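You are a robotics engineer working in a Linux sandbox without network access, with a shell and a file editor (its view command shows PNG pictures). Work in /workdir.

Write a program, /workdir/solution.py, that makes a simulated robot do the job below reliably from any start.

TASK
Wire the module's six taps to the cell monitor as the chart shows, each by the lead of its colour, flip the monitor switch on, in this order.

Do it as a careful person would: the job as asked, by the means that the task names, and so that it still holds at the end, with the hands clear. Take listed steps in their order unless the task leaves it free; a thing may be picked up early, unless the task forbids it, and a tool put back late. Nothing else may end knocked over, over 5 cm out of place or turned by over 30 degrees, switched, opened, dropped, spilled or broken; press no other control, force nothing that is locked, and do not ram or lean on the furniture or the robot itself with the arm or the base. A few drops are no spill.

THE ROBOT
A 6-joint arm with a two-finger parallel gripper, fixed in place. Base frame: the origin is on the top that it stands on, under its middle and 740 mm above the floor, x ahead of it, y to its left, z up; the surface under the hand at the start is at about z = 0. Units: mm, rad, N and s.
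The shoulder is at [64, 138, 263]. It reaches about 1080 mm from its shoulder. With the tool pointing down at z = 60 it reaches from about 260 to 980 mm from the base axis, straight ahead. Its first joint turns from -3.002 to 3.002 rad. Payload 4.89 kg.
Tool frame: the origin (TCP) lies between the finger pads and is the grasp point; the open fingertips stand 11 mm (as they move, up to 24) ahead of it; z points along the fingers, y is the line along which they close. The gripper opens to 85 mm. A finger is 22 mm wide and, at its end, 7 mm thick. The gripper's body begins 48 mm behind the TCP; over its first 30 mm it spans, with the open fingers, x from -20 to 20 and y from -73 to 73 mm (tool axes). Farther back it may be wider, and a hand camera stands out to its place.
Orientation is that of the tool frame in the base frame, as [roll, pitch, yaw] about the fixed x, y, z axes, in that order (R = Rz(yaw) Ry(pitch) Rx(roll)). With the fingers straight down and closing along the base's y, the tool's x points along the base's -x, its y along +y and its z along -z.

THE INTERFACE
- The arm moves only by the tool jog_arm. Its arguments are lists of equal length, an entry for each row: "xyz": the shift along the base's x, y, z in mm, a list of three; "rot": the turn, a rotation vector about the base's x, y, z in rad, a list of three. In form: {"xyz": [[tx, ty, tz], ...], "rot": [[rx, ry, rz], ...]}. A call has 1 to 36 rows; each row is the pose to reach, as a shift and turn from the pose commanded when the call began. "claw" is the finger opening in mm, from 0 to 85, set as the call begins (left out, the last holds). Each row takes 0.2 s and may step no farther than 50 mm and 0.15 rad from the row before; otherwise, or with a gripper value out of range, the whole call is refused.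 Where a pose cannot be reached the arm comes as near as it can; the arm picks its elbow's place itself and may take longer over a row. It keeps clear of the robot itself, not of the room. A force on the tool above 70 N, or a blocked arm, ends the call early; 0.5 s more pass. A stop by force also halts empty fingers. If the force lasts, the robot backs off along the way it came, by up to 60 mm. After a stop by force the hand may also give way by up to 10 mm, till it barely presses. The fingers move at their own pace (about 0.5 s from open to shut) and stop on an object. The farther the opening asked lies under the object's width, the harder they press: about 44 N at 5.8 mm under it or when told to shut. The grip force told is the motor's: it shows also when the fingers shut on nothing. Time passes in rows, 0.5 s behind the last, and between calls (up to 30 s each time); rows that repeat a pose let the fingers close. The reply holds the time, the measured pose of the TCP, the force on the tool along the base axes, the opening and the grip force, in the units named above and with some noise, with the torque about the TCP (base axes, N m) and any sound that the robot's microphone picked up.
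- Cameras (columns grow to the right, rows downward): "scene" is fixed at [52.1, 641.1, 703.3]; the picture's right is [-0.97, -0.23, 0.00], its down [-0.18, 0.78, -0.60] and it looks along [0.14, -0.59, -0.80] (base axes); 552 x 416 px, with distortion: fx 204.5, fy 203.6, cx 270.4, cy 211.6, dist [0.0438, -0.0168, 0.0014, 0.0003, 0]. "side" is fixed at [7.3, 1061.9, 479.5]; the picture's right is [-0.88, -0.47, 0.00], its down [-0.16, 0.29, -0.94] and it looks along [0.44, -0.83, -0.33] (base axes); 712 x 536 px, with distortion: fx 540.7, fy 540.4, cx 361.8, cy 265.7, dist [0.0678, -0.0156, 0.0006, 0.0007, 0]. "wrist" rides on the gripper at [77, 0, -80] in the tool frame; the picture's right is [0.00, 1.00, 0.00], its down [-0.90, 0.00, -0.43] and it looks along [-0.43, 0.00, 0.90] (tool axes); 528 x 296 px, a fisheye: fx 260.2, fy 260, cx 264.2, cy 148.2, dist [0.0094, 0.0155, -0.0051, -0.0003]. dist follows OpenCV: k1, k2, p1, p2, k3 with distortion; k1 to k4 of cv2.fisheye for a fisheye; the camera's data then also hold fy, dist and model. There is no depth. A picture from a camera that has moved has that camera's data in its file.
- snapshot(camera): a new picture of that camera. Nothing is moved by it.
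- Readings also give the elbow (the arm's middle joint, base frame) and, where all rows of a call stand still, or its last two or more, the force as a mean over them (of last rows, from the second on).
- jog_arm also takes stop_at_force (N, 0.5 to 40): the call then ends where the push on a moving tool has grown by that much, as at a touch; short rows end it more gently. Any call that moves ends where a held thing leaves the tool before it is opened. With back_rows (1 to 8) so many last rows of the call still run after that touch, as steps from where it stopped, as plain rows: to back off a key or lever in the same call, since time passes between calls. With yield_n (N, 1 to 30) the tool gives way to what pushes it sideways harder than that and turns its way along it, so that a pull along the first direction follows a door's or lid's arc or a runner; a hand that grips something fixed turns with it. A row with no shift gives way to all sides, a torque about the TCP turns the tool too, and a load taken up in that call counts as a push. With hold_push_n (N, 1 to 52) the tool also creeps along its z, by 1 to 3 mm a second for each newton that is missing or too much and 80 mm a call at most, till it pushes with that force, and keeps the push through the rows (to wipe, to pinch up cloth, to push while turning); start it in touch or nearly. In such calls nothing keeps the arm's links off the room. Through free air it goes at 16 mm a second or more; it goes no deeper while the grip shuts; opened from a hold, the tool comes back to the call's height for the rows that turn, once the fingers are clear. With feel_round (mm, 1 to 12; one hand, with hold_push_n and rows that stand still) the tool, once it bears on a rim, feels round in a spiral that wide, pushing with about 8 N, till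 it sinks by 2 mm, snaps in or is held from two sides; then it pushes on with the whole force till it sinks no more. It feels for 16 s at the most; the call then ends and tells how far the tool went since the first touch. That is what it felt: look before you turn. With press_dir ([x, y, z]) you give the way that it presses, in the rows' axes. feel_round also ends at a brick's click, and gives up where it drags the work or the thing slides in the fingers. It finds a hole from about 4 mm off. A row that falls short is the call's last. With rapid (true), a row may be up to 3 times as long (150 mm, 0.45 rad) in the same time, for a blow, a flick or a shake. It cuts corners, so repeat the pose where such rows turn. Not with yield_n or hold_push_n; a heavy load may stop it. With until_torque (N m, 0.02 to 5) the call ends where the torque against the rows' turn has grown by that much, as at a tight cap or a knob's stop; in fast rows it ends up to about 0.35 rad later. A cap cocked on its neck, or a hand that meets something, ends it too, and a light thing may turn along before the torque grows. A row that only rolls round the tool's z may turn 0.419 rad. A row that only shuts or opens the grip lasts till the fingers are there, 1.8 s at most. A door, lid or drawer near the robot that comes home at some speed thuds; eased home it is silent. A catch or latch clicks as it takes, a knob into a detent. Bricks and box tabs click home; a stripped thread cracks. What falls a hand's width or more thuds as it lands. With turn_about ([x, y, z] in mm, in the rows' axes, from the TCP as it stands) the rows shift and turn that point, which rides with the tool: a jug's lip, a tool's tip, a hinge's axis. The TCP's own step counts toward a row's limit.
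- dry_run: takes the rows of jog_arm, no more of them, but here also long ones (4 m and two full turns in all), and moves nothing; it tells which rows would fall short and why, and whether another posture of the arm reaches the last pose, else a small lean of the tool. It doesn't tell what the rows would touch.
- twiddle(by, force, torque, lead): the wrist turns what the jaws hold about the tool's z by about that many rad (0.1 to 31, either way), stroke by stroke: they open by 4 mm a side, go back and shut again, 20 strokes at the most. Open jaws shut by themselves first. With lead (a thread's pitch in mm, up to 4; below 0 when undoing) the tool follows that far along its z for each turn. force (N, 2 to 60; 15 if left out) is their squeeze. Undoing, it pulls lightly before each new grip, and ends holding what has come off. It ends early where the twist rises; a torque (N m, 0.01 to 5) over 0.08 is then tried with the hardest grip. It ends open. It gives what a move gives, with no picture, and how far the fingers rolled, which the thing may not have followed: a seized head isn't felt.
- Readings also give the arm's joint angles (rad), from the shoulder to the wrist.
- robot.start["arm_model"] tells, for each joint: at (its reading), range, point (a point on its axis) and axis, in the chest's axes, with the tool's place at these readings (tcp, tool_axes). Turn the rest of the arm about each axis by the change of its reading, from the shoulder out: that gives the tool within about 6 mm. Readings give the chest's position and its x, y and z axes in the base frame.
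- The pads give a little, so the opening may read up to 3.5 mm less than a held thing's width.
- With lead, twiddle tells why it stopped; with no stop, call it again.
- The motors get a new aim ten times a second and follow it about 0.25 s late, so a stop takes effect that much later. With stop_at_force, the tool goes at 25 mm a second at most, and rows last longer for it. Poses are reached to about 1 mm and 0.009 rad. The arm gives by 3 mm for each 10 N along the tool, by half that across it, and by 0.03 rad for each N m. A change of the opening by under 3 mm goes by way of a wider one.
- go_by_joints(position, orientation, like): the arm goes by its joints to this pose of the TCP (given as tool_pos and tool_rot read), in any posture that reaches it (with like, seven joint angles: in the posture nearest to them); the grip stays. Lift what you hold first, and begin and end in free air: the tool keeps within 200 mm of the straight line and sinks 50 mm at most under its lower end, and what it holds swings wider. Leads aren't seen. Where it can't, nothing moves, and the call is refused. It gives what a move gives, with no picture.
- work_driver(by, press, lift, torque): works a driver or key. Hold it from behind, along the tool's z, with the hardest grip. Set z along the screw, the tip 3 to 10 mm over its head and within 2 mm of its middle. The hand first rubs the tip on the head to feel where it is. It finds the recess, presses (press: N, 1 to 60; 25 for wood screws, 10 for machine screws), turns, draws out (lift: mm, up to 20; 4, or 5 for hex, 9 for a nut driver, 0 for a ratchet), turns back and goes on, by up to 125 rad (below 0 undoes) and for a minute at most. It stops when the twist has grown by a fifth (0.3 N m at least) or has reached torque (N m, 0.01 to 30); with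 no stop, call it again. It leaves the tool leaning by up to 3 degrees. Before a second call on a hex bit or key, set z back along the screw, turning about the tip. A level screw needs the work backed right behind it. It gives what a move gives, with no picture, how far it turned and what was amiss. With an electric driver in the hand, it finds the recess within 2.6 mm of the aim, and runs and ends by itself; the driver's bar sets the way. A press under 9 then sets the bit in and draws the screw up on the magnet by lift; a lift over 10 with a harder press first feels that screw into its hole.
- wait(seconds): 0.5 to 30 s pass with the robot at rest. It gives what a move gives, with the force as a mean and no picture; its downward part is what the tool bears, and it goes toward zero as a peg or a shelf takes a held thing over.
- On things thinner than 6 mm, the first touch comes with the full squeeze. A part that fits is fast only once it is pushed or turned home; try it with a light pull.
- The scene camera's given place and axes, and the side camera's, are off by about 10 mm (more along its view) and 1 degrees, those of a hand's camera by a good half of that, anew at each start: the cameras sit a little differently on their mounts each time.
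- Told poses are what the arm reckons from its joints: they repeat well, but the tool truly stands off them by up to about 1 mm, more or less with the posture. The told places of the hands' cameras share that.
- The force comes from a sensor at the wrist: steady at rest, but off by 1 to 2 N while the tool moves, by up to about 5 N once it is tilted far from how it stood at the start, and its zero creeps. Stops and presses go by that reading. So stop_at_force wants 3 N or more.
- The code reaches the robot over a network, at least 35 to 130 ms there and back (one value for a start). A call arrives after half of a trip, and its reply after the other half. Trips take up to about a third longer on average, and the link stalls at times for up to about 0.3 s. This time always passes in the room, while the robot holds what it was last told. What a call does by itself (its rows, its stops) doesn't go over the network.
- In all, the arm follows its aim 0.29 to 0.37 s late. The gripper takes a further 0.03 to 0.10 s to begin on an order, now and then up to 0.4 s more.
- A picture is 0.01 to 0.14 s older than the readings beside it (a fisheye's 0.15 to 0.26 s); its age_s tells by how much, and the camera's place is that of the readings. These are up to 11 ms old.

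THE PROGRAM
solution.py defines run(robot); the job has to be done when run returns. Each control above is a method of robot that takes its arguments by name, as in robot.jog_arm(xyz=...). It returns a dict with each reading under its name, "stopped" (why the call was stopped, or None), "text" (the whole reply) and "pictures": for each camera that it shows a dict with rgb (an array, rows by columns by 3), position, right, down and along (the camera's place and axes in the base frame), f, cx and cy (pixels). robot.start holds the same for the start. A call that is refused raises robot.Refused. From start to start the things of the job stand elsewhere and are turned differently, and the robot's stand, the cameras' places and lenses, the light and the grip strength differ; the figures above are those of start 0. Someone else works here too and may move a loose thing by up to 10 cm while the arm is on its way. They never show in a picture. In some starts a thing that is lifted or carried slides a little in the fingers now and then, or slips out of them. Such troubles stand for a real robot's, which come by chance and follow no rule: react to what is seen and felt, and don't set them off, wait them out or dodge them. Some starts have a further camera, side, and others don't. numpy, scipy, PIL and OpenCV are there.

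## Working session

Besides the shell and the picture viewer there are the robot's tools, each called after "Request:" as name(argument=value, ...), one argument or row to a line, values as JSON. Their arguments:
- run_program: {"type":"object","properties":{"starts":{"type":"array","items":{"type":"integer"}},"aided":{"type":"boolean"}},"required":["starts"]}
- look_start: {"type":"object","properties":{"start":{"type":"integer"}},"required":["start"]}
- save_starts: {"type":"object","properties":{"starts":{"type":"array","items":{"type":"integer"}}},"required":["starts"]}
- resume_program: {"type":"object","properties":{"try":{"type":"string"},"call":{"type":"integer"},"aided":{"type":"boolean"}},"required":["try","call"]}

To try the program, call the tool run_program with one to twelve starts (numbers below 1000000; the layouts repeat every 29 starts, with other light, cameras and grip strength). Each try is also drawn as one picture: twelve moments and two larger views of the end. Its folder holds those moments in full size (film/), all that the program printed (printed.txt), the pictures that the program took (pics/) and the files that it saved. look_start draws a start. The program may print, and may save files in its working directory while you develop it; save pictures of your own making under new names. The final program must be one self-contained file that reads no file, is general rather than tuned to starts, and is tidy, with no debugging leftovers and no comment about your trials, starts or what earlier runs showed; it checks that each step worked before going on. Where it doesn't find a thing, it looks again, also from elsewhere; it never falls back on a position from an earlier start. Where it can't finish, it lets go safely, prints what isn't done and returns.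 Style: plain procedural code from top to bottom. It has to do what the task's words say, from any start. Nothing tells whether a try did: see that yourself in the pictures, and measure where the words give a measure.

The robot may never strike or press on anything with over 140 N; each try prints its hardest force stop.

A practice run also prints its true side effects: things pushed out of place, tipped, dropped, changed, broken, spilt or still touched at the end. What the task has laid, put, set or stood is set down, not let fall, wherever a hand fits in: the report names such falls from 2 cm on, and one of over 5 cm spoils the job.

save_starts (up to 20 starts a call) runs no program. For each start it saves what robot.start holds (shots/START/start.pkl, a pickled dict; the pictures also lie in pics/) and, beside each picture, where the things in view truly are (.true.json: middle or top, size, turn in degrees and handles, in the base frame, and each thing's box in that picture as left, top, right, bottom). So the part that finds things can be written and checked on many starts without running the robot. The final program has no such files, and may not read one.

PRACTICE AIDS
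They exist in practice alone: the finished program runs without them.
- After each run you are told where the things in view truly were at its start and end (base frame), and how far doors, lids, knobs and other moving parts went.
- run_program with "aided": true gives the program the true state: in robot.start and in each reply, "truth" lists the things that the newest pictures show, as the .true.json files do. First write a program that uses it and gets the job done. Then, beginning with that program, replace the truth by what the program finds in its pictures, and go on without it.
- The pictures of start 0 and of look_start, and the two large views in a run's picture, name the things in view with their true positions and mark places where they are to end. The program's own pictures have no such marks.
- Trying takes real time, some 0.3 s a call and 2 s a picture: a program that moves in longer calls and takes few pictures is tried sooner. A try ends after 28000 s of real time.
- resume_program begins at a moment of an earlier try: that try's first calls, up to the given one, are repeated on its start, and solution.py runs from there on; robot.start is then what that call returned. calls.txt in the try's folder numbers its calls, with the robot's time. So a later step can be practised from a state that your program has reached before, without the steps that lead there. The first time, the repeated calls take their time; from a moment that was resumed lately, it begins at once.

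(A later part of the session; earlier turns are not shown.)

```bash
cd /workdir; cat src/p7_handle.py src/p8_finish.py; cat src/t2.py build.sh
```

```text
# ---------------------------------------------------------------- handling a plug

def settle(job, pose):
    """Take out what the arm misses of this pose."""
    for _ in range(2):
        miss = pose - measured(job, job.reading)
        if np.linalg.norm(miss * [1, 1, 1, 50, 50, 50]) > 0.4:
            move(job, job.pose + miss, rest=2)


def touch(job, goal, force=4.0):
    """Creep toward the goal till something is met; return the pose reached."""
    return measured(job, move(job, goal, step=2.0, stop_at_force=force))


def holding(job, fits=False):
    """Whether the fingers are shut on a part of a lead; with 'fits', on the body of a plug."""
    return (10.0 if fits else 1.5) < job.reading["finger_gap"] < (13.0 if fits else 15.0)


def first_reached(job, grasps):
    """Bring the open fingers over the first of these grasps that the arm can reach, and return it."""
    for grasp in grasps:
        if grasp.opening != job.opening:
            grip(job, grasp.opening)
        if set_wrist(job, grasp.flipped) and travel(job, backed(grasp.pose, grasp.rise), then=[grasp.pose]):
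            return grasp
    return None


def hover_over(job, plug, socket, shun):
    """Bring the open fingers over a plug, following it if it has moved. Returns the plug and the grasp."""
    for _ in range(5):
        grasps = best_posture(job, fitting_grasps, plug, socket, shun)
        if grasps and grasps[0].trouble > AWKWARD:
            fetches = best_posture(job, fetching_grasps, plug, shun)
            grasps = [] if fetches and fetches[0].cost + 8 < grasps[0].trouble else grasps
        grasp = first_reached(job, grasps)
        if grasp is None:
            cable = on_lead(plug, 90.0)
            if go_to_view(job, cable[:3], cable[3] - np.pi / 2, 310):
                plug = seen_again(job, plug, cable) or plug
            return plug, first_reached(job, best_posture(job, fetching_grasps, plug, shun))
        before, plug = plug.frame, seen_again(job, plug, plug.frame)
        if plug is None:
            shun.append(grasp.pose)
            break
        turn = wrap(plug.frame[3] - before[3])
        if np.linalg.norm(plug.frame[:2] - before[:2]) < 5 and abs(turn) < 0.1:
            grasp.pose[3] += turn
            return plug, grasp
    return None, None


def other_end(job, lead, otherwise):
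    """Where the cable leaves a lead's plug that is seated, or else one that lies, or else this frame."""
    frames = [socket_frame(job, socket) for socket in job.seated if socket[1] == lead]
    frames += [plug.frame for plug in job.loose if plug.lead == lead] + [otherwise]
    return frames[0][:3] - (BODY + CONE) * unit(frames[0][3])


def hold_of(job, plug, grasp):
    """Where the plug lies in the tool's axes, the boxes round it, and where the lead's other end is."""
    way = grasp.sense * along_plug(grasp.pose[4])
    points = grasp.point + np.linspace(min(grasp.depth - BODY - CONE, 0), grasp.depth + PIN, 4)[:, None] * way
    parts = [np.c_[np.minimum(a, b) - [0, 4, 4], np.maximum(a, b) + [0, 4, 4]].ravel() for a, b in zip(points, points[1:])]
    return SimpleNamespace(front=grasp.point + grasp.depth * way, pitch=grasp.pose[4], yaw=grasp.pose[3], parts=parts,
                           depth=grasp.depth, sense=grasp.sense, fits=grasp.fits, lead=plug.lead, origin=plug.frame,
                           anchor=other_end(job, plug.lead, plug.frame),
                           reach=CABLE_REACH - max(grasp.depth - BODY - CONE, 0))


def take_up(job, plug, socket, shun):
    """Grip a lying lead and lift it, unless the fingertips land on something else. Returns how it is held, or None."""
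    plug, grasp = hover_over(job, plug, socket, shun)
    job.fumbled = False
    if grasp is None:
        return None
    shun.append(grasp.pose)
    sight = on_lead(plug, grasp.depth)[:3] - plug.eye

    def pose_on(ground):
        spot = plug.eye + sight * (ground + grasp.radius - plug.eye[2]) / sight[2]
        return poses_with(spot, grasp.point, *grasp.pose[3:])

    high, low = pose_on(MAT), pose_on(0.0)
    move(job, high + (high - low) * 2, step=20.0)
    tip = TIP - 57 + np.sqrt(57 ** 2 - (grasp.opening / 2 - 5) ** 2)
    for _ in range(2):
        reached = touch(job, high + (low - high) * 1.75)
        ground = reached[2] - lowest(reached[4], reached[5], grasp.opening, tip)
        PROBE(job, 'ground', None, round(ground, 1), round(ground_under(plug), 1))
        if ground < 0.7 or -2 < ground - MAT < 0.7:
            break
    leeway = np.clip(len(shun) - 4, 0, 3)
    if -2.5 < ground < leeway + min(MAT + 2, ground_under(plug) + 4.5 if grasp.depth <= BODY else np.inf):
        move(job, pose_on(ground), step=3.0, rest=2, stop_at_force=SNAG)
        settle(job, pose_on(ground))
        grip(job, 0)
        move(job, shifted(job.pose, [0, 0, 8]), backed(shifted(job.pose, [0, 0, 8]), 20), step=12.0)
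        if holding(job):
            job.loose = [other for other in job.loose if other is not plug]
            return hold_of(job, plug, grasp)
        touch(job, pose_on(ground))
        grip(job, grasp.opening)
    job.fumbled = grasp.depth <= BODY
    move(job, backed(job.pose, 30))
    return None


def let_go(job):
    """Lower the hand till it or its load touches, open it and draw it back."""
    touch(job, np.r_[job.pose[:2], lowest(job.pose[4], job.pose[5], 12) - 3, job.pose[3:]])
    move(job, shifted(job.pose, [0, 0, 1]))
    grip(job, 22)
    move(job, backed(job.pose, 30), step=15.0)


def set_down(job, hold):
    """Lay the held plug where it is easy to take up again."""
    for pose, frame in resting_places(job, hold):
        if travel(job, backed(pose, 30), then=[pose], hold=hold, stop_at_force=SNAG):
            move(job, shifted(pose, [0, 0, 12]), step=15.0)
            note_plug(job, hold.lead, frame)
            break
    let_go(job)


def carry_high(job, hold, spots, yaw):
    """Bring the hanging lead over one of these spots, the first if possible, stopping if it catches."""
    spot, pitch, roll = grid(np.arange(len(spots)), *2 * [np.radians([0, -15, 15, -30, 30, -45, 45])])
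    poses = poses_with(np.c_[spots[spot], np.full(len(spot), HANG)], HANGING_POINT, yaw, pitch, roll)
    cost = np.hypot(pitch, roll) + 0.15 * spot + np.maximum(15 - slack(job, poses), 0)
    for pose in poses[np.argsort(cost)[:16:2]]:
        if travel(job, pose, hold=hold, stop_at_force=SNAG) or not job.arrived:
            PROBE(job, 'aloft', None, local(job.panels['monitor'], job.pose[:3]), np.degrees(job.pose[3:]), job.arrived)
            return job.arrived
    return False


def take_along(job, hold):
    """Lift the lead till its other plug hangs, and let that plug down on the landing place."""
    tap = socket_frame(job, ("module", hold.lead))
    if (carry_high(job, hold, np.outer([1.25, 1.45, 1.0], job.pose[:2]), job.pose[3])
            and carry_high(job, hold, job.landing[None, :2], tap[3])):
        job.loose = [plug for plug in job.loose if plug.lead != hold.lead]
        note_plug(job, hold.lead, np.r_[job.landing, tap[3]])
        hold.anchor = job.landing
        travel(job, shifted(job.pose, [0, 0, -130]), hold=hold)
        travel(job, np.r_[place(tap, -60.0, 0.0, 170.0), tap[3], hold.pitch, 0], hold=hold)


def bearings_past(job, hold, socket):
    """Headings from a lead's seated plug past the socket of its held one that are clear of the stand, best first."""
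    home = socket_frame(job, socket)
    across = np.sign((home[:3] - hold.anchor) @ unit(home[3] + np.pi / 2))
    bearings = home[3] + across * np.radians(90 + np.array([16, 12, 20, 8, 24, 28, 32, 36, 40]))
    cable = np.r_[hold.anchor[:2], STAND[4]] + np.linspace(0, CABLE_REACH, 40)[:, None, None] * unit(bearings)
    return bearings[distance(cable, [solid(STAND)]).min(0) > 15]


def draw_out(job, hold, socket):
    """Pull the cable nearly straight past the socket, so that its slack comes to lie low and clear of the stand."""
    roll, height, bearing = grid(np.radians([0, -15, 15, -30, 30]), [95.0, 115.0], bearings_past(job, hold, socket))
    spots = hold.anchor[:2] + CABLE_REACH * unit(bearing)[:, :2]
    poses = np.c_[spots, height, np.tile([job.panels[socket[0]][3], hold.pitch], (len(roll), 1)), roll]
    for pose in poses[slack(job, poses) > 4][:3]:
        if travel(job, pose, hold=hold, stop_at_force=SNAG) or not job.arrived:
            return


def untwist(job, hold, socket):
    """Where a plug has to pass over its own cable by the stand, lay it down beyond its socket first; tell if so.

    That move twists the cable, which would rear up against the stand. Let go with the cable straight, the plug spins.
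    """
    onward = socket_frame(job, socket)[:3] - hold.anchor
    if distance(hold.anchor, [solid(STAND)]) > 70 or (hold.origin[:3] - hold.anchor) @ onward > onward @ onward / 2:
        return False
    for bearing in bearings_past(job, hold, socket):
        way = unit(bearing)
        pose = np.r_[hold.anchor[:2] + CABLE_REACH * way[:2], 80.0, bearing, hold.pitch, 0]
        taut, down = shifted(pose, 75 * way), shifted(pose, 40 * way - [0, 0, 60])
        if slack(job, np.array([pose, taut, down])).min() > 4:
            if travel(job, pose, then=[taut, down], hold=hold, stop_at_force=SNAG):
                touch(job, taut)
                PROBE(job, 'taut', None, np.linalg.norm(job.pose[:3] - hold.anchor), job.reading['contact_force'], job.arrived)
                move(job, shifted(job.pose, -12 * way))
                note_plug(job, hold.lead, job.pose)
                let_go(job)
                return True
    return False


def astray(job, seat):
    """Whether the hand is where it can't be with the pin in the hole, or has lost the plug or met something hard."""
    ahead, aside, _ = (measured(job, job.reading) - seat)[:3] @ spin(seat[3])
    return ahead > 5 or abs(aside) > 6 or not holding(job, True) or "limit" in (job.reading["stopped"] or "")


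def work_in(job, seat):
    """Push on a plug whose pin is in the hole, lowering and raising the hand in case the plug is held askew."""
    ahead = unit(seat[3])
    up = np.cross(ahead, axes(seat)[:, 1])
    first = -1 if (job.pose - seat)[:3] @ up > -1 else 1
    for way, count in ((0, 1), (first, 5), (-first, 7)):
        for _ in range(count):
            if "snap" in job.heard or astray(job, seat):
                return
            reply = move(job, shifted(job.pose, 2 * way * up), rest=4, hold_push_n=PUSH + 4, press_dir=ahead.tolist())
            PROBE(job, 'worked', seat)
            if -way * np.dot(reply["contact_force"], up) > 16:
                break


def release(job):
    """Open the fingers at a socket, draw them back and read the pose anew, now that nothing bends the arm."""
    grip(job, RELEASE)
    move(job, backed(job.pose, 15), step=8.0, rest=2)
    PROBE(job, 'drift', None, ((measured(job, job.reading) - job.pose) * [1, 1, 1, 57.3, 57.3, 57.3]).round(1))
    job.pose = measured(job, job.reading)


def push_home(job, seat):
    """Push the held plug the last bit into its socket, too little for the fingers to slide far, and let it go."""
    ahead, was = unit(seat[3]), job.pose
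    missing = float(np.clip(PUSH + ahead @ job.reading["contact_force"], 4, 30))
    reached = touch(job, shifted(job.pose, (1 + GIVE * missing) * ahead), missing)
    PROBE(job, 'home', None, round(float(np.dot(job.reading['contact_force'], ahead)),1), round((reached - was)[:3] @ ahead, 1), job.arrived, job.reading['finger_force'])
    if job.arrived:
        move(job, reached)
    release(job)


def plug_in(job, hold, socket):
    """Carry the held plug to its socket and push it home. Tells whether it is in."""
    seats, costs = (values[0] for values in seat_poses(job, socket, hold.front[None], np.array([hold.pitch])))
    ahead = unit(seats[0, 3])
    for seat in seats[np.argsort(costs)[:min(6, np.isfinite(costs).sum())]]:
        before = shifted(seat, -(PIN + STANDOFF) * ahead)
        if not holding(job, True) or travel(job, before, then=[seat], hold=hold):
            break
    else:
        return False
    if not holding(job, True):
        return False
    settle(job, before)
    PROBE(job, 'before', seat, socket, hold)
    job.heard.discard("snap")
    touch(job, shifted(job.pose, (PIN + STANDOFF + 10) * ahead), PUSH)
    PROBE(job, 'pushed', seat)
    tip = hold.front + PIN * along_plug(hold.pitch)
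    for width in (4, 7):
        if "snap" not in job.heard and not astray(job, seat) and (job.pose - seat)[:3] @ ahead < -9:
            reply = move(job, job.pose, rest=3, hold_push_n=8.0, feel_round=width, press_dir=ahead.tolist())
            PROBE(job, 'felt', seat)
            move(job, poses_with(job.pose[:3] + axes(job.pose) @ tip, tip, *seat[3:]), step=2.0)
            if "sank" in (reply["stopped"] or ""):
                break
    work_in(job, seat)
    if "snap" not in job.heard and holding(job):
        move(job, shifted(job.pose, ((before - job.pose)[:3] @ ahead) * ahead), before, step=5.0)
        return False
    job.seated[socket] = SimpleNamespace(hold=hold, pose=seat, flipped=job.flipped)
    if holding(job):
        push_home(job, seat)
    else:
        release(job)
        check_plugs(job, [socket])
    return socket in job.seated


def grip_seated(job, socket, gap):
    """Shut the fingers where a plug stands out of its socket by this gap; tell if they hold it.

    If they shut on nothing, the plug is struck off.
    """
    seat = job.seated.pop(socket)
    pose = shifted(seat.pose, -gap * unit(seat.pose[3]))
    grip(job, RELEASE)
    there = (set_wrist(job, seat.flipped) and travel(job, backed(pose, 15), then=[pose], stop_at_force=2 * SNAG)
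             and not move(job, pose, step=5.0, rest=2, stop_at_force=SNAG)["stopped"])
    if not there:
        job.seated[socket] = seat
    else:
        grip(job, 0)
        if holding(job, True):
            job.seated[socket] = seat
            return True
    release(job)
    return False


def press_again(job, socket, gap):
    """Push home a plug that stands out of its socket by this gap."""
    seat = job.seated[socket].pose
    if grip_seated(job, socket, gap):
        job.heard.discard("snap")
        if gap > 3 and (touch(job, shifted(seat, 5 * unit(seat[3])), PUSH) - seat)[:3] @ unit(seat[3]) < -3:
            work_in(job, seat)
        push_home(job, seat)


def pull_out(job, socket, gap):
    """Take a plug out of its socket again and lay it down; tell if that was done."""
    if not grip_seated(job, socket, gap):
        return socket not in job.seated
    seat = job.seated.pop(socket)
    seat.hold.anchor = other_end(job, socket[1], seat.hold.origin)
    move(job, shifted(seat.pose, -(PIN + 2 * STANDOFF) * unit(seat.pose[3])), step=3.0)
    set_down(job, seat.hold)
    return True


def choose(job, plugs, free, shun):
    """The plug to go on with and its socket. Where the lead's other plug lies badly, set a landing place for it."""
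    plug, job.landing = max(plugs, key=lambda plug: local(job.panels["monitor"], plug.frame[:3])[0]), None
    if len(free) == 2:
        tap = socket_frame(job, free[1])
        options = [fitting_grasps(job, each, free[1], shun) for each in plugs]
        costs = [grasps[0].cost if grasps else np.inf for grasps in options]
        if len(plugs) < 2 or max(costs) > 1.5 * AWKWARD:
            plug = plugs[np.argmin(costs)] if np.isfinite(min(costs)) else plug
            onward = local(tap, plug.frame[:3])[1] < 0
            landing = place(tap, *(FAR_LANDING if onward else NEAR_LANDING), MAT + RADIUS)
            if distance(landing, [solid(STAND)]) > 170:
                job.landing = landing
                return plug, free[1]
    return plug, min(free, key=lambda socket: np.linalg.norm(socket_frame(job, socket)[:2] - plug.frame[:2]))


def handle(job, plug, socket, shun):
    """Take up a plug and put it into its socket, or else down in a better place. Tells whether it was taken up."""
    hold = take_up(job, plug, socket, shun)
    if hold is None:
        return False
    if hold.fits and any(lead == hold.lead for _, lead in job.seated):
        if untwist(job, hold, socket):
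            return True
        draw_out(job, hold, socket)
        PROBE(job, 'drawn', None, local(job.panels['monitor'], job.pose[:3]), np.degrees(job.pose[5]))
    elif hold.fits and job.landing is not None:
        take_along(job, hold)
    if not (hold.fits and plug_in(job, hold, socket)):
        if holding(job):
            set_down(job, hold)
        else:
            note_plug(job, plug.lead, job.pose)
            grip(job, 20)
        if hold.fits:
            follow_sockets(job)
    return True


def wire(job, lead):
    """Put the loose plugs of a lead into their sockets. If the second is not to be had, begin the lead anew."""
    sockets, shun, misses, vain_searches = [("monitor", lead), ("module", lead)], [], 0, 0
    for _ in range(30):
        free = [socket for socket in sockets if socket not in job.seated]
        if not free or vain_searches > 3:
            break
        plugs = search(job, lead, len(free))
        vain_searches += not plugs
        if (not plugs or misses > 3) and any(pull_out(job, socket, 0.0) for socket in sockets if socket not in free):
            misses = 0
        elif plugs:
            misses = 0 if handle(job, *choose(job, plugs, free, shun), shun) else misses + 1
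    if not all(socket in job.seated for socket in sockets):
        raise Unfinished(f"the {COLOURS[lead]} lead could not be plugged in")


# ---------------------------------------------------------------- checking the plugs and switching on

def plug_gap(job, picture, socket):
    """How far a plug stands out of its socket, going by its shoulder and cone; infinite if it doesn't show."""
    frame = socket_frame(job, socket)
    x, y = np.meshgrid(np.arange(-54.0, -12.0, 0.25), np.arange(-11.0, 11.1, 0.25))
    view = likeness(sample(balanced(picture), project(picture, job.mount, place(frame, x, y, frame[2])), 128), socket[1])
    ground, plug = np.median(view[abs(y) > 8]), np.median(view[abs(y) < 2])
    view = np.clip((view - ground) / max(plug - ground, 0.05), 0.3, 0.7).astype(np.float32)
    radius = np.interp(-x, [BODY, BODY + 0.1, BODY + CONE, BODY + CONE + 0.1], [RADIUS, 4.5, 3, CABLE_RADIUS])
    shapes = [cv2.GaussianBlur(np.clip(4 * (radius + more - abs(y)), 0, 1).astype(np.float32), (0, 0), 2)
              for more in np.linspace(-0.75, 0.75, 7)]
    scores = np.max([cv2.matchTemplate(view, shape[8:-8, 56:-12], cv2.TM_CCOEFF_NORMED) for shape in shapes], (0, 1))
    return 14 - 0.25 * scores.argmax() if scores.max() > 0.85 else np.inf


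def standing_out(job, sockets, limit):
    """The gaps of those of these plugs that no view shows within the limit of home."""
    gaps = dict.fromkeys(sockets, np.inf)
    for name, panel in job.panels.items():
        for turn in (0.0, 0.6, -0.6):
            sockets = [socket for socket in gaps if socket[0] == name]
            if (sockets and set_wrist(job, False)
                    and go_to_view(job, place(panel, -45.0, 0.0, SOCKET_Z + 10), panel[3] + turn, 210)):
                picture = snapshot(job)
                PROBE(job, 'contrast', None, [float(plug_gap(job, picture, socket)) for socket in sockets])
                gaps.update({socket: min(gaps[socket], plug_gap(job, picture, socket)) for socket in sockets})
                gaps = {socket: gap for socket, gap in gaps.items() if gap > limit}
    return gaps


def check_plugs(job, sockets):
    """Press on those of these plugs that aren't seen fully home. Strike off any that is gone or won't go in."""
    for limit in (1.1, 2.0):
        gaps = standing_out(job, sockets, limit)
        for socket, gap in gaps.items():
            press_again(job, socket, gap if np.isfinite(gap) else 0.0)
        sockets = [socket for socket in gaps if socket in job.seated]
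    for socket, gap in standing_out(job, sockets, 3.0).items():
        if np.isfinite(gap):
            pull_out(job, socket, gap)


def knob_angle(job):
    """Look at the switch from above and return the heading of its white mark in the monitor's frame."""
    monitor = job.panels["monitor"]
    if not go_to_view(job, place(monitor, *KNOB, KNOB_TOP + 1), monitor[3], 170):
        raise Unfinished("the switch could not be looked at")
    picture, angles = snapshot(job), np.radians(np.arange(-60.0, 61.0, 2.0))
    along, aside = grid(np.arange(8.0, 15.0), np.arange(-4.0, 4.5, 1.0))
    spots = complex(*KNOB) + np.exp(1j * angles)[:, None] * (along + 1j * aside)
    values = sample(picture["rgb"], project(picture, job.mount, place(monitor, spots.real, spots.imag, KNOB_TOP)), 0)
    across = values.mean(-1).reshape(len(angles), -1, 9).mean(1)
    return angles[np.argmax(across[:, 3:6].mean(1) - np.maximum(across[:, :2].mean(1), across[:, 7:].mean(1)))]


def switch_on(job):
    """Turn the switch's bar till it clicks in, and see that its mark points to ON."""
    monitor = job.panels["monitor"]
    for _ in range(4):
        angle = knob_angle(job)
        PROBE(job, 'knob', None, np.degrees(angle))
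        if angle < KNOB_ON + 0.2:
            return
        start = np.r_[place(monitor, *KNOB, KNOB_TOP - 12 + TIP), monitor[3] + angle, 0, 0]
        end = np.r_[start[:3], monitor[3] + KNOB_ON - 0.05, 0, 0]
        grip(job, 28)
        if not travel(job, backed(start, 30), then=[start, end]):
            continue
        if touch(job, start)[2] < start[2] + 4:
            grip(job, 8)
            move(job, *np.linspace(start, end, 8)[1:], until_torque=0.3)
            PROBE(job, 'turn', end)
            grip(job, 28)
        move(job, backed(job.pose, 30), step=15.0)
    raise Unfinished("the switch is not on")


# ---------------------------------------------------------------- the job

def give_up(job, reason):
    """Tell what isn't done, put down what is held and lift the hand clear."""
    open_leads = [colour for lead, colour in enumerate(COLOURS)
                  if ("monitor", lead) not in job.seated or ("module", lead) not in job.seated]
    print(f"Not done: {reason}. Leads still to be wired: {', '.join(open_leads) or 'none'}. The switch is not on.")
    try:
        if job.opening < RELEASE:
            let_go(job)
        travel(job, np.r_[job.pose[:2], max(job.pose[2], 220), job.pose[3:]])
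    except job.robot.Refused as refusal:
        print(f"The hand could not be lifted clear: {refusal}")


def run(robot):
    joints = robot.start["joint angles"]
    job = SimpleNamespace(robot=robot, pose=np.r_[0, 0, 0, joints[0] - joints[6], 0, 0], opening=85, flipped=False,
                          mount=np.zeros(6), panels={}, seated={}, loose=[], grounds=[], landing=None, fumbled=False,
                          heard=set())
    job.pose = measured(job, robot.start)
    try:
        locate_sockets(job)
        grip(job, 20)
        for _ in range(3):
            for lead in range(len(COLOURS)):
                wire(job, lead)
            follow_sockets(job)
            check_plugs(job, list(job.seated))
            if len(job.seated) == 2 * len(COLOURS):
                break
        else:
            raise Unfinished("some plugs do not stay in their sockets")
        switch_on(job)
        print("All six leads are plugged in, and the monitor is on.")
    except (Unfinished, robot.Refused) as reason:
        give_up(job, reason)
def tplugs(job, lead):
    out=[]
    for t in DEV.truth or []:
        if t['name']==COLOURS[lead]+' plug':
            h=np.radians(t['yaw']+90); out.append('(%.0f,%.0f,%.0f|%.0f,%s)'%(*local(job.panels['monitor'],np.array(t['centre'])),np.degrees(wrap(h-job.panels['monitor'][3])), t.get('tilt')))
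    return ' '.join(out)
def PROBE(job, what, seat, *more):
    if seat is None: return log('  ',what,*more)
    m=measured(job,job.reading); L=lambda v:local(np.r_[0,0,0,seat[3]],np.array(v)).round(1); r=job.reading
    text=''
    if what=='before':
        socket,hold=more; DEV.tag=(what,socket,hold); snapshot(job); DEV.tag=None; text=tplugs(job,socket[1])
    log('  ',what,L(m[:3]-seat[:3]),'F',L(r['contact_force']).round(),'gap',r['finger_gap'],text,*((np.degrees(m[3]-job.panels['monitor'][3]).round(),r['ft_torque'],job.heard) if what=='turn' else ()))
def traced(name, show):
    old=globals()[name]
    def new(job,*a,**k):
        r=old(job,*a,**k); show(job,r,*a); return r
    globals()[name]=new
def fr(job,f): return np.r_[local(job.panels['monitor'],f[:3])[:2],np.degrees(wrap(f[3]-job.panels['monitor'][3]))].round(1)
traced('search',lambda job,r,lead,w: log('search',COLOURS[lead],[(fr(job,p.frame).tolist(),float(round(p.match,2))) for p in r],'truth',tplugs(job,lead)))
traced('hover_over',lambda job,r,*a: log(' hover',None if r[1] is None else (fr(job,r[0].frame).tolist(),float(round(r[0].match,2)),'d',int(r[1].depth),'ypr',np.degrees(wrap(r[1].pose[3:]-[r[0].frame[3],0,0])).round().tolist(),'cost',float(round(r[1].cost,1)),'' if r[1].fits else 'FETCH','FLIP' if r[1].flipped else '')))
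traced('take_up',lambda job,r,*a: log(' take_up',bool(r),'gap',job.reading['finger_gap']))
traced('plug_in',lambda job,r,hold,s: log(' plug_in',s,r,'roll',round(np.degrees(job.pose[5]))))
traced('set_down',lambda job,r,hold: log(' set_down',fr(job,job.loose[0].frame)))
traced('travel',lambda job,r,goal,*a: r or log('   no route',fr(job,goal),goal[2:].round(2)))
traced('pull_out',lambda job,r,s,g: log(' pull_out',s,r))
traced('choose',lambda job,r,*a: job.landing is None or log(' LIFT',r[1]))
traced('grip_seated',lambda job,r,s,gap: log(' REGRIP',s,gap,bool(r),job.reading['finger_gap']))
traced('untwist',lambda job,r,*a: r and log(' UNTWIST'))
traced('give_up',lambda job,r,why: log('Unfinished:',why))
traced('switch_on',lambda job,r: log('DONE',job.heard))
traced('locate_sockets',lambda job,r: log('monitor',job.panels['monitor']*[1,1,1,57.3],local(job.panels['monitor'],job.panels['module'][:3])))
traced('measured',lambda job,r,*a: setattr(DEV,'job',job))
FAULT={}
_probe=PROBE
def PROBE(job,what,seat,*more):
    if what=='before': DEV.socket=more[0]
    _probe(job,what,seat,*more)
_touch=touch
def touch(job,goal,force=4.0):
    kind=FAULT.get(getattr(DEV,'socket',None))
    if force==PUSH and kind in ('stuck','fall') and np.linalg.norm((goal-job.pose)[:3])>25:
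        del FAULT[DEV.socket]; log(' FAULT',kind,DEV.socket)
        _touch(job,shifted(job.pose,(13 if kind=='stuck' else 2)*unit(goal[3])),force)
        move(job,measured(job,job.reading)); grip(job,16); move(job,backed(job.pose,14),rest=2); grip(job,0)
        return job.pose
    return _touch(job,goal,force)
_release=release
def release(job):
    if FAULT.get(getattr(DEV,'socket',None))=='proud' and holding(job):
        del FAULT[DEV.socket]; log(' FAULT proud',DEV.socket)
        move(job,shifted(job.pose,-9*unit(job.pose[3])),step=2.,rest=2); move(job,measured(job,job.reading))
    _release(job)
def plan_faults(robot):
    k=int(abs(robot.start['pictures']['scene']['position'][0])*10)%4
    FAULT.update([{('module',0):'stuck',('monitor',4):'proud'},{('monitor',1):'stuck',('module',2):'proud',('module',5):'fall'},{('monitor',0):'fall',('module',3):'stuck'},{('monitor',5):'stuck',('monitor',2):'proud'}][k])
final_run=run
def run(robot):
    try:
        plan_faults(robot); final_run(Spy(robot)); job=DEV.job; mon=job.panels['monitor']
        go_to_view(job,place(mon,-60.,100.,50.),mon[3],380); snapshot(job)
    except Exception: log(traceback.format_exc())
    dump()
#!/bin/sh
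cd /workdir; cat src/p[1-8]_*.py > core.py; cat src/p[1-8]_*.py src/dev_tools.py src/t2.py > solution.py
```

```bash
cd /workdir; grep -v "worked" runs/044_start178/log.txt | cut -c1-220 | sed -n 143,185p; cat src/p4_fixture.py
```

```text
[417 819s]    no route [-121.2  316.     0. ] [95.   -0.03  0.21  0.26]
[417 819s]    drawn [  48.01 -107.46  196.4 ] -2.8243198615218406
[417 819s]  plug_in ('module', 5) False roll -3
[433 836s]    follow 0.76949835 [-11.18  -2.39  -0.13  -0.43] [-11.18  -2.39   0.    -0.43] False
[467 874s] DRY (row 11: the arm would meet the robot's body; short by 4.0 mm and 0.052 rad; another postu
[470 882s] search green [] truth 
[476 918s]    drift [-0.6  0.6 -0.9  0.1  0.1  0.2]
[476 918s]  REGRIP ('monitor', 5) 0.0 False 16.8
[476 918s]  pull_out ('monitor', 5) False
[478 922s]     ['heard: thud']
[479 922s] search green [([124.5, -134.0, 5.8], 0.84)] truth 
[485 936s]  hover ([124.5, -134.0, 5.8], 0.84, 'd', 112, 'ypr', [21.0, 25.0, 0.0], 'cost', 9.3, 'FETCH', '')
[487 940s]    ground 8.9 8.0
[488 941s]    ground 8.9 8.0
[493 948s]  take_up True gap 2.8
[500 970s]  set_down [  12.7 -220.8   26.8]
[506 976s] search green [([4.0, -205.0, 42.3], 0.88)] truth 
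[510 981s]  hover ([4.0, -204.3, 42.3], 0.88, 'd', 22, 'ypr', [0.0, 3.0, 0.0], 'cost', 13.6, '', '')
[512 986s]    ground 8.8 9.8
[513 987s]    ground 8.8 9.8
[518 995s]  take_up True gap 11.2
[520 1021s]    drawn [-93.06 321.01 115.  ] 0.0
[525 1028s]    before [-19.2  -0.5   0.9] F [-4. -2. 15.] gap 11.2 
[526 1030s]    pushed [-14.4  -1.8   1.3] F [-5.  2.  7.] gap 11.2 
[527 1035s]    felt [-3.3 -1.6 10.6] F [-3.  1.  2.] gap 11.2 
[542 1061s]  plug_in ('module', 5) False roll 0
[549 1095s]  set_down [  23.1 -247.7   12.3]
[564 1112s]    follow 0.79878104 [ 33.9  -27.65  -0.13   7.57] [ 37.35 -23.67   0.74   8.5 ] True
[567 1115s] search green [([-41.0, -223.6, -15.5], 0.88)] truth 
[571 1121s]  hover ([-40.7, -223.6, -13.1], 0.85, 'd', 19, 'ypr', [0.0, 7.0, 0.0], 'cost', 6.5, '', '')
[573 1127s]    ground 9.1 9.3
[574 1128s]    ground 9.1 9.3
[579 1136s]  take_up True gap 11.2
[581 1161s]    drawn [-149.01  309.12   95.  ] 0.0
[586 1168s]    before [-18.9  -0.   -0.4] F [-1.  1.  1.] gap 11.2 
[587 1171s]    pushed [-9.8 -0.3  0.9] F [-4.  1.  1.] gap 11.2 
[588 1188s]    felt [-8.8  2.7 -3.3] F [-5. -2. -0.] gap 11.2 
[603 1214s]  plug_in ('module', 5) False roll 0
[610 1242s]  set_down [ -63.1 -187.6    1.9]
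[625 1259s]    follow 0.76911294 [-3.45 -3.98 -0.13 -0.93] [-3.45 -3.98 -0.   -0.93] False
[628 1261s] search green [([-53.0, -189.1, -0.8], 0.88)] truth 
[632 1267s]  hover ([-53.0, -189.0, 3.5], 0.84, 'd', 22, 'ypr', [0.0, 3.0, 0.0], 'cost', 0.9, '', '')
[634 1272s]    ground 9.1 9.8
# ---------------------------------------------------------------- finding the sockets

def painted(x, y, ground, patches):
    """A pattern on a 4 mm grid over these spans, with x along its rows."""
    xs, ys = np.meshgrid(np.arange(*x), np.arange(*y), indexing="ij")
    image = np.full(xs.shape + (3,), ground, np.float32)
    for x0, x1, y0, y1, colour in patches:
        image[(xs >= x0) & (xs < x1) & (ys >= y0) & (ys < y1)] = colour
    return cv2.GaussianBlur(cv2.resize(image, None, fx=0.25, fy=0.25, interpolation=cv2.INTER_AREA), (0, 0), 0.8)


def find_tops(picture):
    """Match the tops of the monitor and the module; return the match and the monitor's frame."""
    dark, copper, blue = (30, 30, 35), (225, 140, 85), (105, 145, 205)
    vents = [(105, 155, y - 2.5, y + 2.5, dark) for y in 73 - 12 * np.arange(8)]
    lid = painted((12, 160), (-96, 96), 220, vents + [(25, 56, -70, -40, dark)])
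    cells = painted((36, 176), (-72, 72), (110, 115, 135), [
        (40, 60, -65, 65, copper), (153, 173, -65, 65, copper), (90, 122, -65, 65, blue),
        (72, 89, -72, 72, dark), (124, 141, -72, 72, dark)])
    span = np.arange(-898.0, 900.0, 4.0)
    x, y = np.meshgrid(span, span, indexing="ij")
    planes = [sample(picture["rgb"], project(picture, np.zeros(6), np.dstack([x, y, x * 0 + z])), 128)
              for z in (MONITOR_TOP, MODULE_TOP)]
    grain = np.random.default_rng(0).normal(0, 3, planes[0].shape).astype(np.float32)

    def match(yaw):
        scores = []
        for plane, pattern, corner in zip(planes, (lid, cells), ((12, -96), (36, MODULE_Y - 72))):
            points = place((0, 0, 0, yaw), x[225:] + corner[0], y[225:] + corner[1])
            turned = sample(plane, (points[..., 1::-1] - span[0]) / 4, 128) + grain[225:]
            scores.append(cv2.matchTemplate(turned, pattern, cv2.TM_CCOEFF_NORMED)[:180, :400])
        total = (scores[0] + scores[1]) / 2
        row, column = np.unravel_index(total.argmax(), total.shape)
        return total.max(), np.r_[place((0, 0, 0, yaw), span[225 + row] - 2, span[column] - 2, SOCKET_Z), yaw]

    rough = max(map(match, np.radians(np.arange(-120, 121, 4))), key=lambda found: found[0])
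    return max(map(match, rough[1][3] + np.radians(np.arange(-3, 4))), key=lambda found: found[0])


def ring_centre(picture, mount, panel, y, z, radius):
    """The pixel of a socket, from the rim of the disc round it, or None where that isn't plain."""
    angles = np.arange(48) * np.pi / 24
    rays, radii, each = np.c_[np.cos(angles), np.sin(angles)], np.arange(-4, 4, 0.25) + radius, np.arange(48)
    centre = np.array([y, z], float)
    for _ in range(3):
        spots = centre + rays[:, None] * radii[:, None]
        values = sample(picture["rgb"], project(picture, mount, place(panel, 0.0, spots[..., 0], spots[..., 1])))
        contrast = np.median(values[:, :4], (0, 1)) - np.median(values[:, -4:], (0, 1))
        if not np.isfinite(values).all() or np.linalg.norm(contrast) < 15:
            return None
        fall = -np.gradient(cv2.GaussianBlur(values @ contrast, (9, 3), 2.5, borderType=cv2.BORDER_REPLICATE), axis=1)
        peak = fall[:, 1:-1].argmax(1) + 1
        before, at, after = fall[each, peak - 1], fall[each, peak], fall[each, peak + 1]
        rim = radii[peak] + 0.25 * np.clip((before - after) / (2 * (before - 2 * at + after) - 1e-9), -1, 1)
        terms, weight = np.c_[rays, np.ones(48)], np.ones(48)
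        for _ in range(5):
            fit = np.linalg.lstsq(terms * weight[:, None], rim * weight, rcond=None)[0]
            miss = rim - terms @ fit
            weight = 1 / (1 + (miss / 0.7) ** 2)
        centre += fit[:2]
    if np.mean(abs(miss) < 1.3) < 0.72 or abs(fit[2] - radius) > 1.5:
        return None
    return project(picture, mount, place(panel, 0.0, *centre))


def find_rings(picture, mount, name, panel, search):
    """Columns and pixels of a panel's sockets, looked for up to 'search' mm from where they should be."""
    radius = RING_RADIUS[name]
    y, z = np.meshgrid(np.arange(-140.0, 141.0), np.arange(-60.0, 61.0) + panel[2])
    face = sample(picture["rgb"], project(picture, mount, place(panel, 0.0, y, z)), 0)
    out = np.hypot(*np.mgrid[-16:17, -16:17])
    disc, around = (out > 3) & (out < radius - 1), abs(out - radius - 2.5) < 1.5
    discs = np.linalg.norm(cv2.filter2D(face, -1, disc / disc.sum() - around / around.sum()), axis=2)
    nearby = cv2.dilate(discs, np.ones((9, 7)))
    columns = (140 + SOCKET_Y).astype(int)
    row_score = sum(np.sqrt(nearby[60 - search:61 + search, c - search:c + search + 1]) for c in columns)
    up, along = np.array(np.unravel_index(row_score.argmax(), row_score.shape)) - search
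    found = []
    for index, column in enumerate(columns + along):
        window = np.s_[54 + up:67 + up, column - 5:column + 6]
        best = discs[window].argmax()
        pixel = ring_centre(picture, mount, panel, y[window].flat[best], z[window].flat[best], radius)
        if pixel is not None:
            found.append((index, pixel))
    return found if len(found) >= 3 else []


def fit_sockets(job, sightings):
    """Fit the panels and the camera's mount to the sockets seen; return each sighting's miss in pixels."""
    names = list(job.panels)
    start = np.r_[job.mount, np.concatenate([job.panels[name] for name in names])]
    prior = np.r_[np.zeros(6), start[6:]]
    prior[8::4] = SOCKET_Z
    spread = np.r_[[6.0] * 3, [0.012] * 3, [30.0, 30.0, 0.7, 0.1] * 2]

    def misses(values):
        panels = dict(zip(names, values[6:].reshape(2, 4)))
        return [project(picture, values[:6], place(panels[name], 0.0, SOCKET_Y[columns], panels[name][2])) - pixels
                for picture, name, columns, pixels in sightings]

    fit = least_squares(lambda values: np.r_[np.concatenate(misses(values)).ravel(), 0.3 * (values - prior) / spread],
                        start, loss="soft_l1", f_scale=0.4, x_scale=spread).x
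    job.mount, job.panels = fit[:6], dict(zip(names, fit[6:].reshape(2, 4)))
    return [np.median(np.linalg.norm(miss, axis=1)) for miss in misses(fit)]


def measure_sockets(job, names):
    """Look at these panels from several sides; tell whether their sockets were found and agree."""
    views = [("monitor", 0, 195, 0, 0), ("module", 0, 175, 0, 0), ("module", 40, 140, -35, 0),
             ("module", -20, 150, 20, 18), ("monitor", 60, 175, -30, -18), ("monitor", 0, 150, 0, 0),
             ("monitor", -20, 190, 35, 0)]
    sightings, misses = [], []
    for name, y, z, turn, roll in [view for view in views if view[0] in names]:
        panel = job.panels[name]
        x = np.arange(-30.0, 41.0, 10.0)
        poses = np.c_[place(panel, x, y, z), np.tile([panel[3] + np.radians(turn), 0, np.radians(roll)], (len(x), 1))]
        poses = poses[(slack(job, poses) > 5) & (clearance(poses, hand_parts(job.opening), obstacles(job)) > 8)]
        if not any(travel(job, pose) for pose in poses[:2]):
            continue
        picture = snapshot(job)
        known = any(sighting[1] == name for sighting in sightings)
        rings = find_rings(picture, job.mount, name, panel, 14 if known else 28)
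        if len(rings) >= (3 if known else 6):
            sightings.append((picture, name, [ring[0] for ring in rings], np.array([ring[1] for ring in rings])))
            misses = fit_sockets(job, sightings)
    agreeing = [sighting[1] for sighting, miss in zip(sightings, misses) if miss < 0.7]
    return len(agreeing) > 2 * len(names) and all(agreeing.count(name) >= 2 for name in names)


def locate_sockets(job):
    """Find the monitor and the module from afar, then from above, then socket by socket."""
    fixed = [find_tops(picture) for name, picture in job.robot.start["pictures"].items() if name != "wrist"]
    middles = [place(frame, 60.0, 120.0) - SHOULDER for score, frame in fixed if score > 0.6]
    for bearing in [np.arctan2(middle[1], middle[0]) for middle in middles[:1]] + [0.0, -0.8, 0.8, -0.4, 0.4]:
        job.panels, job.mount = {}, np.zeros(6)
        if not travel(job, np.r_[SHOULDER[:2] + 380 * unit(bearing)[:2], 380, bearing, 0, 0]):
            continue
        score, monitor = find_tops(snapshot(job))
        if score > 0.6:
            job.panels = {"monitor": monitor, "module": np.r_[place(monitor, 0.0, MODULE_Y, SOCKET_Z), monitor[3]]}
            if measure_sockets(job, list(job.panels)):
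                along = job.panels["module"] - job.panels["monitor"]
                job.panels["module"][3] = job.panels["monitor"][3] = np.arctan2(-along[0], along[1])
                return
            move(job, np.r_[job.pose[:2], 230, job.pose[3:]])
    raise Unfinished("the sockets were not found")


def follow_sockets(job):
    """Find the monitor anew. If it was shifted, so were the module, which is on the same plate, and the plugs."""
    panels, mount = job.panels, job.mount
    old = new = panels["monitor"]
    if set_wrist(job, False) and go_to_view(job, place(old, 60.0, MODULE_Y / 2, MONITOR_TOP), old[3], 340):
        score, rough = find_tops(snapshot(job))
        job.panels = {name: carried(panel, old, rough) for name, panel in panels.items()}
        if score > 0.6 and measure_sockets(job, ["monitor"]):
            if np.linalg.norm((job.panels["monitor"] - old) * [1, 1, 0, 60]) > 2.5:
                new = job.panels["monitor"]
        PROBE(job, 'follow', None, score, (rough - old) * [1, 1, 1, 57.3], (job.panels["monitor"] - old) * [1, 1, 1, 57.3], new is not old)
    job.panels, job.mount = {name: carried(panel, old, new) for name, panel in panels.items()}, mount
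    for seat in job.seated.values():
        seat.pose = carried(seat.pose, old, new)
```

View /workdir/runs/044_start178/film.png

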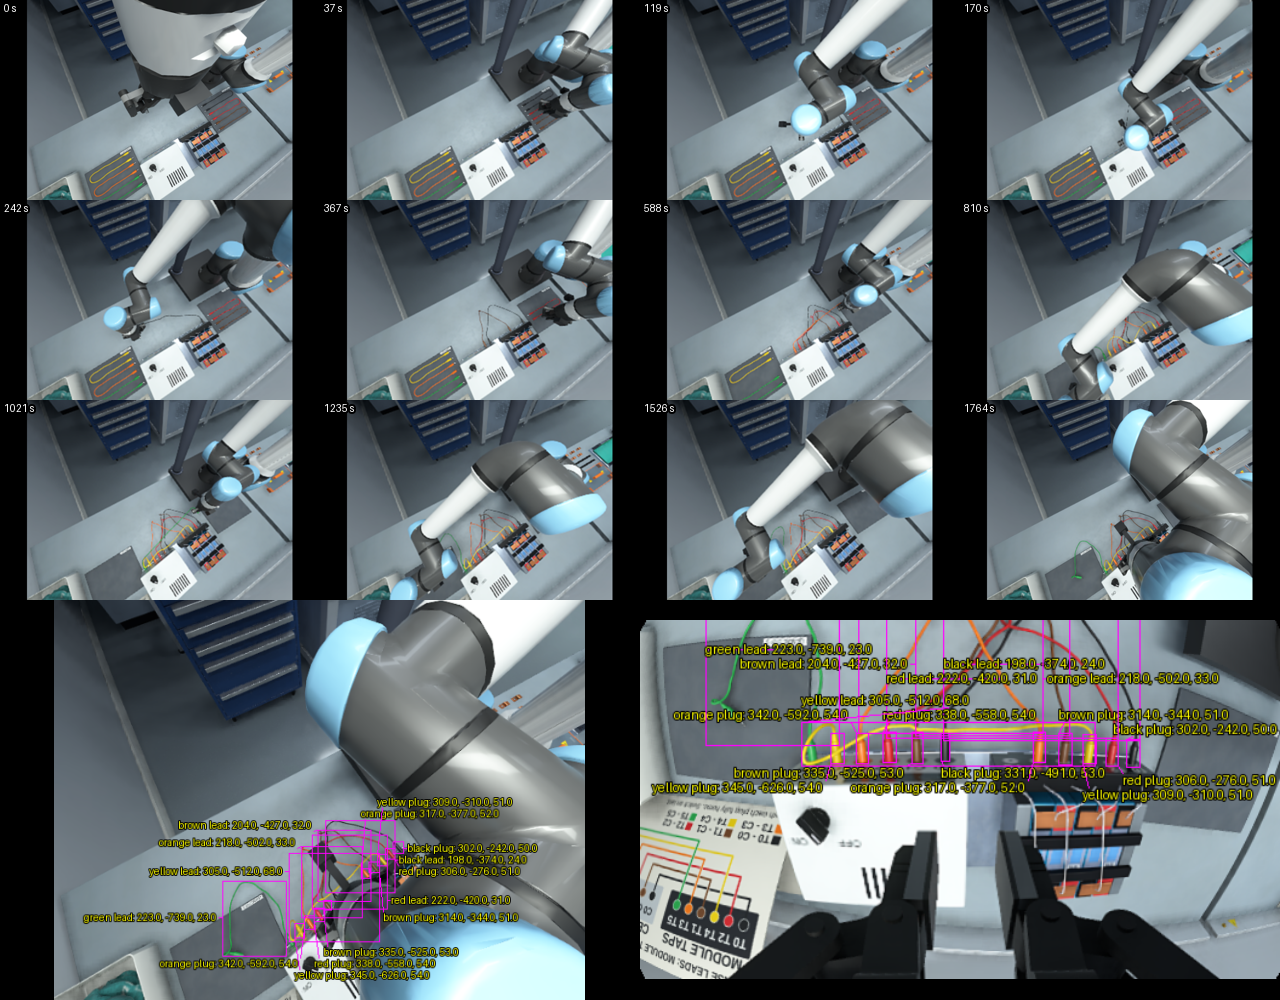

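```bash
cd /workdir; sed -n '519,552p' runs/044_start178/calls.txt | cut -c1-260; grep -n "^\[5[234][0-9] " runs/044_start178/log.txt | cut -c1-200 | head -40; cat src/dev_tools.py
```

```text
519 995.7 s dry_run
520 1021.1 s jog_arm
521 1021.9 s dry_run
522 1025.2 s jog_arm
523 1026.5 s jog_arm
524 1027.8 s jog_arm
525 1027.9 s snapshot
526 1029.9 s jog_arm
527 1034.9 s jog_arm
528 1036.0 s jog_arm
529 1037.5 s jog_arm
530 1039.2 s jog_arm
531 1040.9 s jog_arm
532 1042.6 s jog_arm
533 1044.3 s jog_arm
534 1046.1 s jog_arm
535 1047.8 s jog_arm
536 1049.5 s jog_arm
537 1051.2 s jog_arm
538 1052.9 s jog_arm
539 1054.7 s jog_arm
540 1056.4 s jog_arm
541 1058.1 s jog_arm
542 1060.8 s jog_arm
543 1063.9 s dry_run
544 1087.3 s jog_arm
545 1088.6 s jog_arm
546 1090.7 s jog_arm
547 1091.8 s jog_arm
548 1093.3 s jog_arm
549 1094.8 s jog_arm
550 1095.6 s dry_run
551 1099.9 s jog_arm
552 1100.0 s snapshot
164:[520 1021s]    drawn [-93.06 321.01 115.  ] 0.0
165:[525 1028s]    before [-19.2  -0.5   0.9] F [-4. -2. 15.] gap 11.2 
166:[526 1030s]    pushed [-14.4  -1.8   1.3] F [-5.  2.  7.] gap 11.2 
167:[527 1035s]    felt [-3.3 -1.6 10.6] F [-3.  1.  2.] gap 11.2 
168:[529 1038s]    worked [-1.9 -3.2 12. ] F [-19.   0.   6.] gap 11.2 
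169:[530 1039s]    worked [-2.6 -3.1  9.7] F [-20.   0.   7.] gap 11.2 
170:[531 1041s]    worked [-3.  -3.1  8.6] F [-19.   0.   9.] gap 11.2 
171:[532 1043s]    worked [-3.3 -3.2  7.8] F [-19.   1.  12.] gap 11.2 
172:[533 1044s]    worked [-3.4 -3.1  5.9] F [-20.   1.  14.] gap 11.2 
173:[534 1046s]    worked [-3.4 -3.2  5.4] F [-20.   2.  18.] gap 11.2 
174:[535 1048s]    worked [-3.4 -3.2  5.7] F [-20.   1.  12.] gap 11.2 
175:[536 1050s]    worked [-3.3 -3.   6.7] F [-19.  -0.   9.] gap 11.2 
176:[537 1051s]    worked [-2.9 -3.   7.8] F [-19.  -0.   7.] gap 11.2 
177:[538 1053s]    worked [-2.  -3.3  9.8] F [-18.  -0.   5.] gap 11.2 
178:[539 1055s]    worked [-1.7 -3.2 11.2] F [-19.  -0.   6.] gap 11.2 
179:[540 1056s]    worked [-0.8 -3.3 13. ] F [-18.  -1.   5.] gap 11.2 
180:[541 1058s]    worked [-0.4 -3.1 14.1] F [-18.  -1.   3.] gap 11.2 
181:[542 1061s]  plug_in ('module', 5) False roll 0
182:[549 1095s]  set_down [  23.1 -247.7   12.3]

# ================= development only =================
import pickle, time, traceback
np.set_printoptions(suppress=True, precision=2, linewidth=220)
LOG = open('log.txt', 'w'); DEV = SimpleNamespace(shots=[], calls=0, t=0, truth=None, job=None)
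def log(*a):
    print(f'[{DEV.calls} {DEV.t:.0f}s]', *a, file=LOG, flush=True)
class Spy:
    def __init__(self, robot): self.r = robot; self.start = robot.start; self.Refused = robot.Refused
    def __getattr__(self, name):
        def call(**kw):
            r = getattr(self.r, name)(**kw); DEV.calls += 1; DEV.t = r.get('time_s', DEV.t)
            if DEV.t > 1750 and not getattr(DEV,'late',0): DEV.late=1; raise Unfinished('dev time limit')
            if name == 'snapshot':
                DEV.truth = r.get('truth'); j = DEV.job
                DEV.shots.append(dict(call=DEV.calls, pic=r['pictures'].get('wrist'), truth=DEV.truth, pose=j.pose.copy(), mount=j.mount.copy(), panels=dict(j.panels), opening=j.opening, flipped=j.flipped, seated=list(j.seated), tag=getattr(DEV,'tag',None)))
            if name == 'dry_run' and 'short' in r['text']: log('DRY', r['text'][r['text'].find('('):][:90])
            if name == 'jog_arm':
                odd = [l[:100] for l in r['text'].split('\n') if l.startswith(('heard', 'out of reach'))]
                odd=[o for o in odd if o!='heard: snap']
                if r['stopped'] and 'as much as was asked' not in r['stopped'] and 'it sank and bears' not in r['stopped']: odd.append(r['stopped'][:90])
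                if odd: log('   ', odd)
            return r
        return call
def dump(): pickle.dump(DEV.shots, open('shots.pkl', 'wb'))
```

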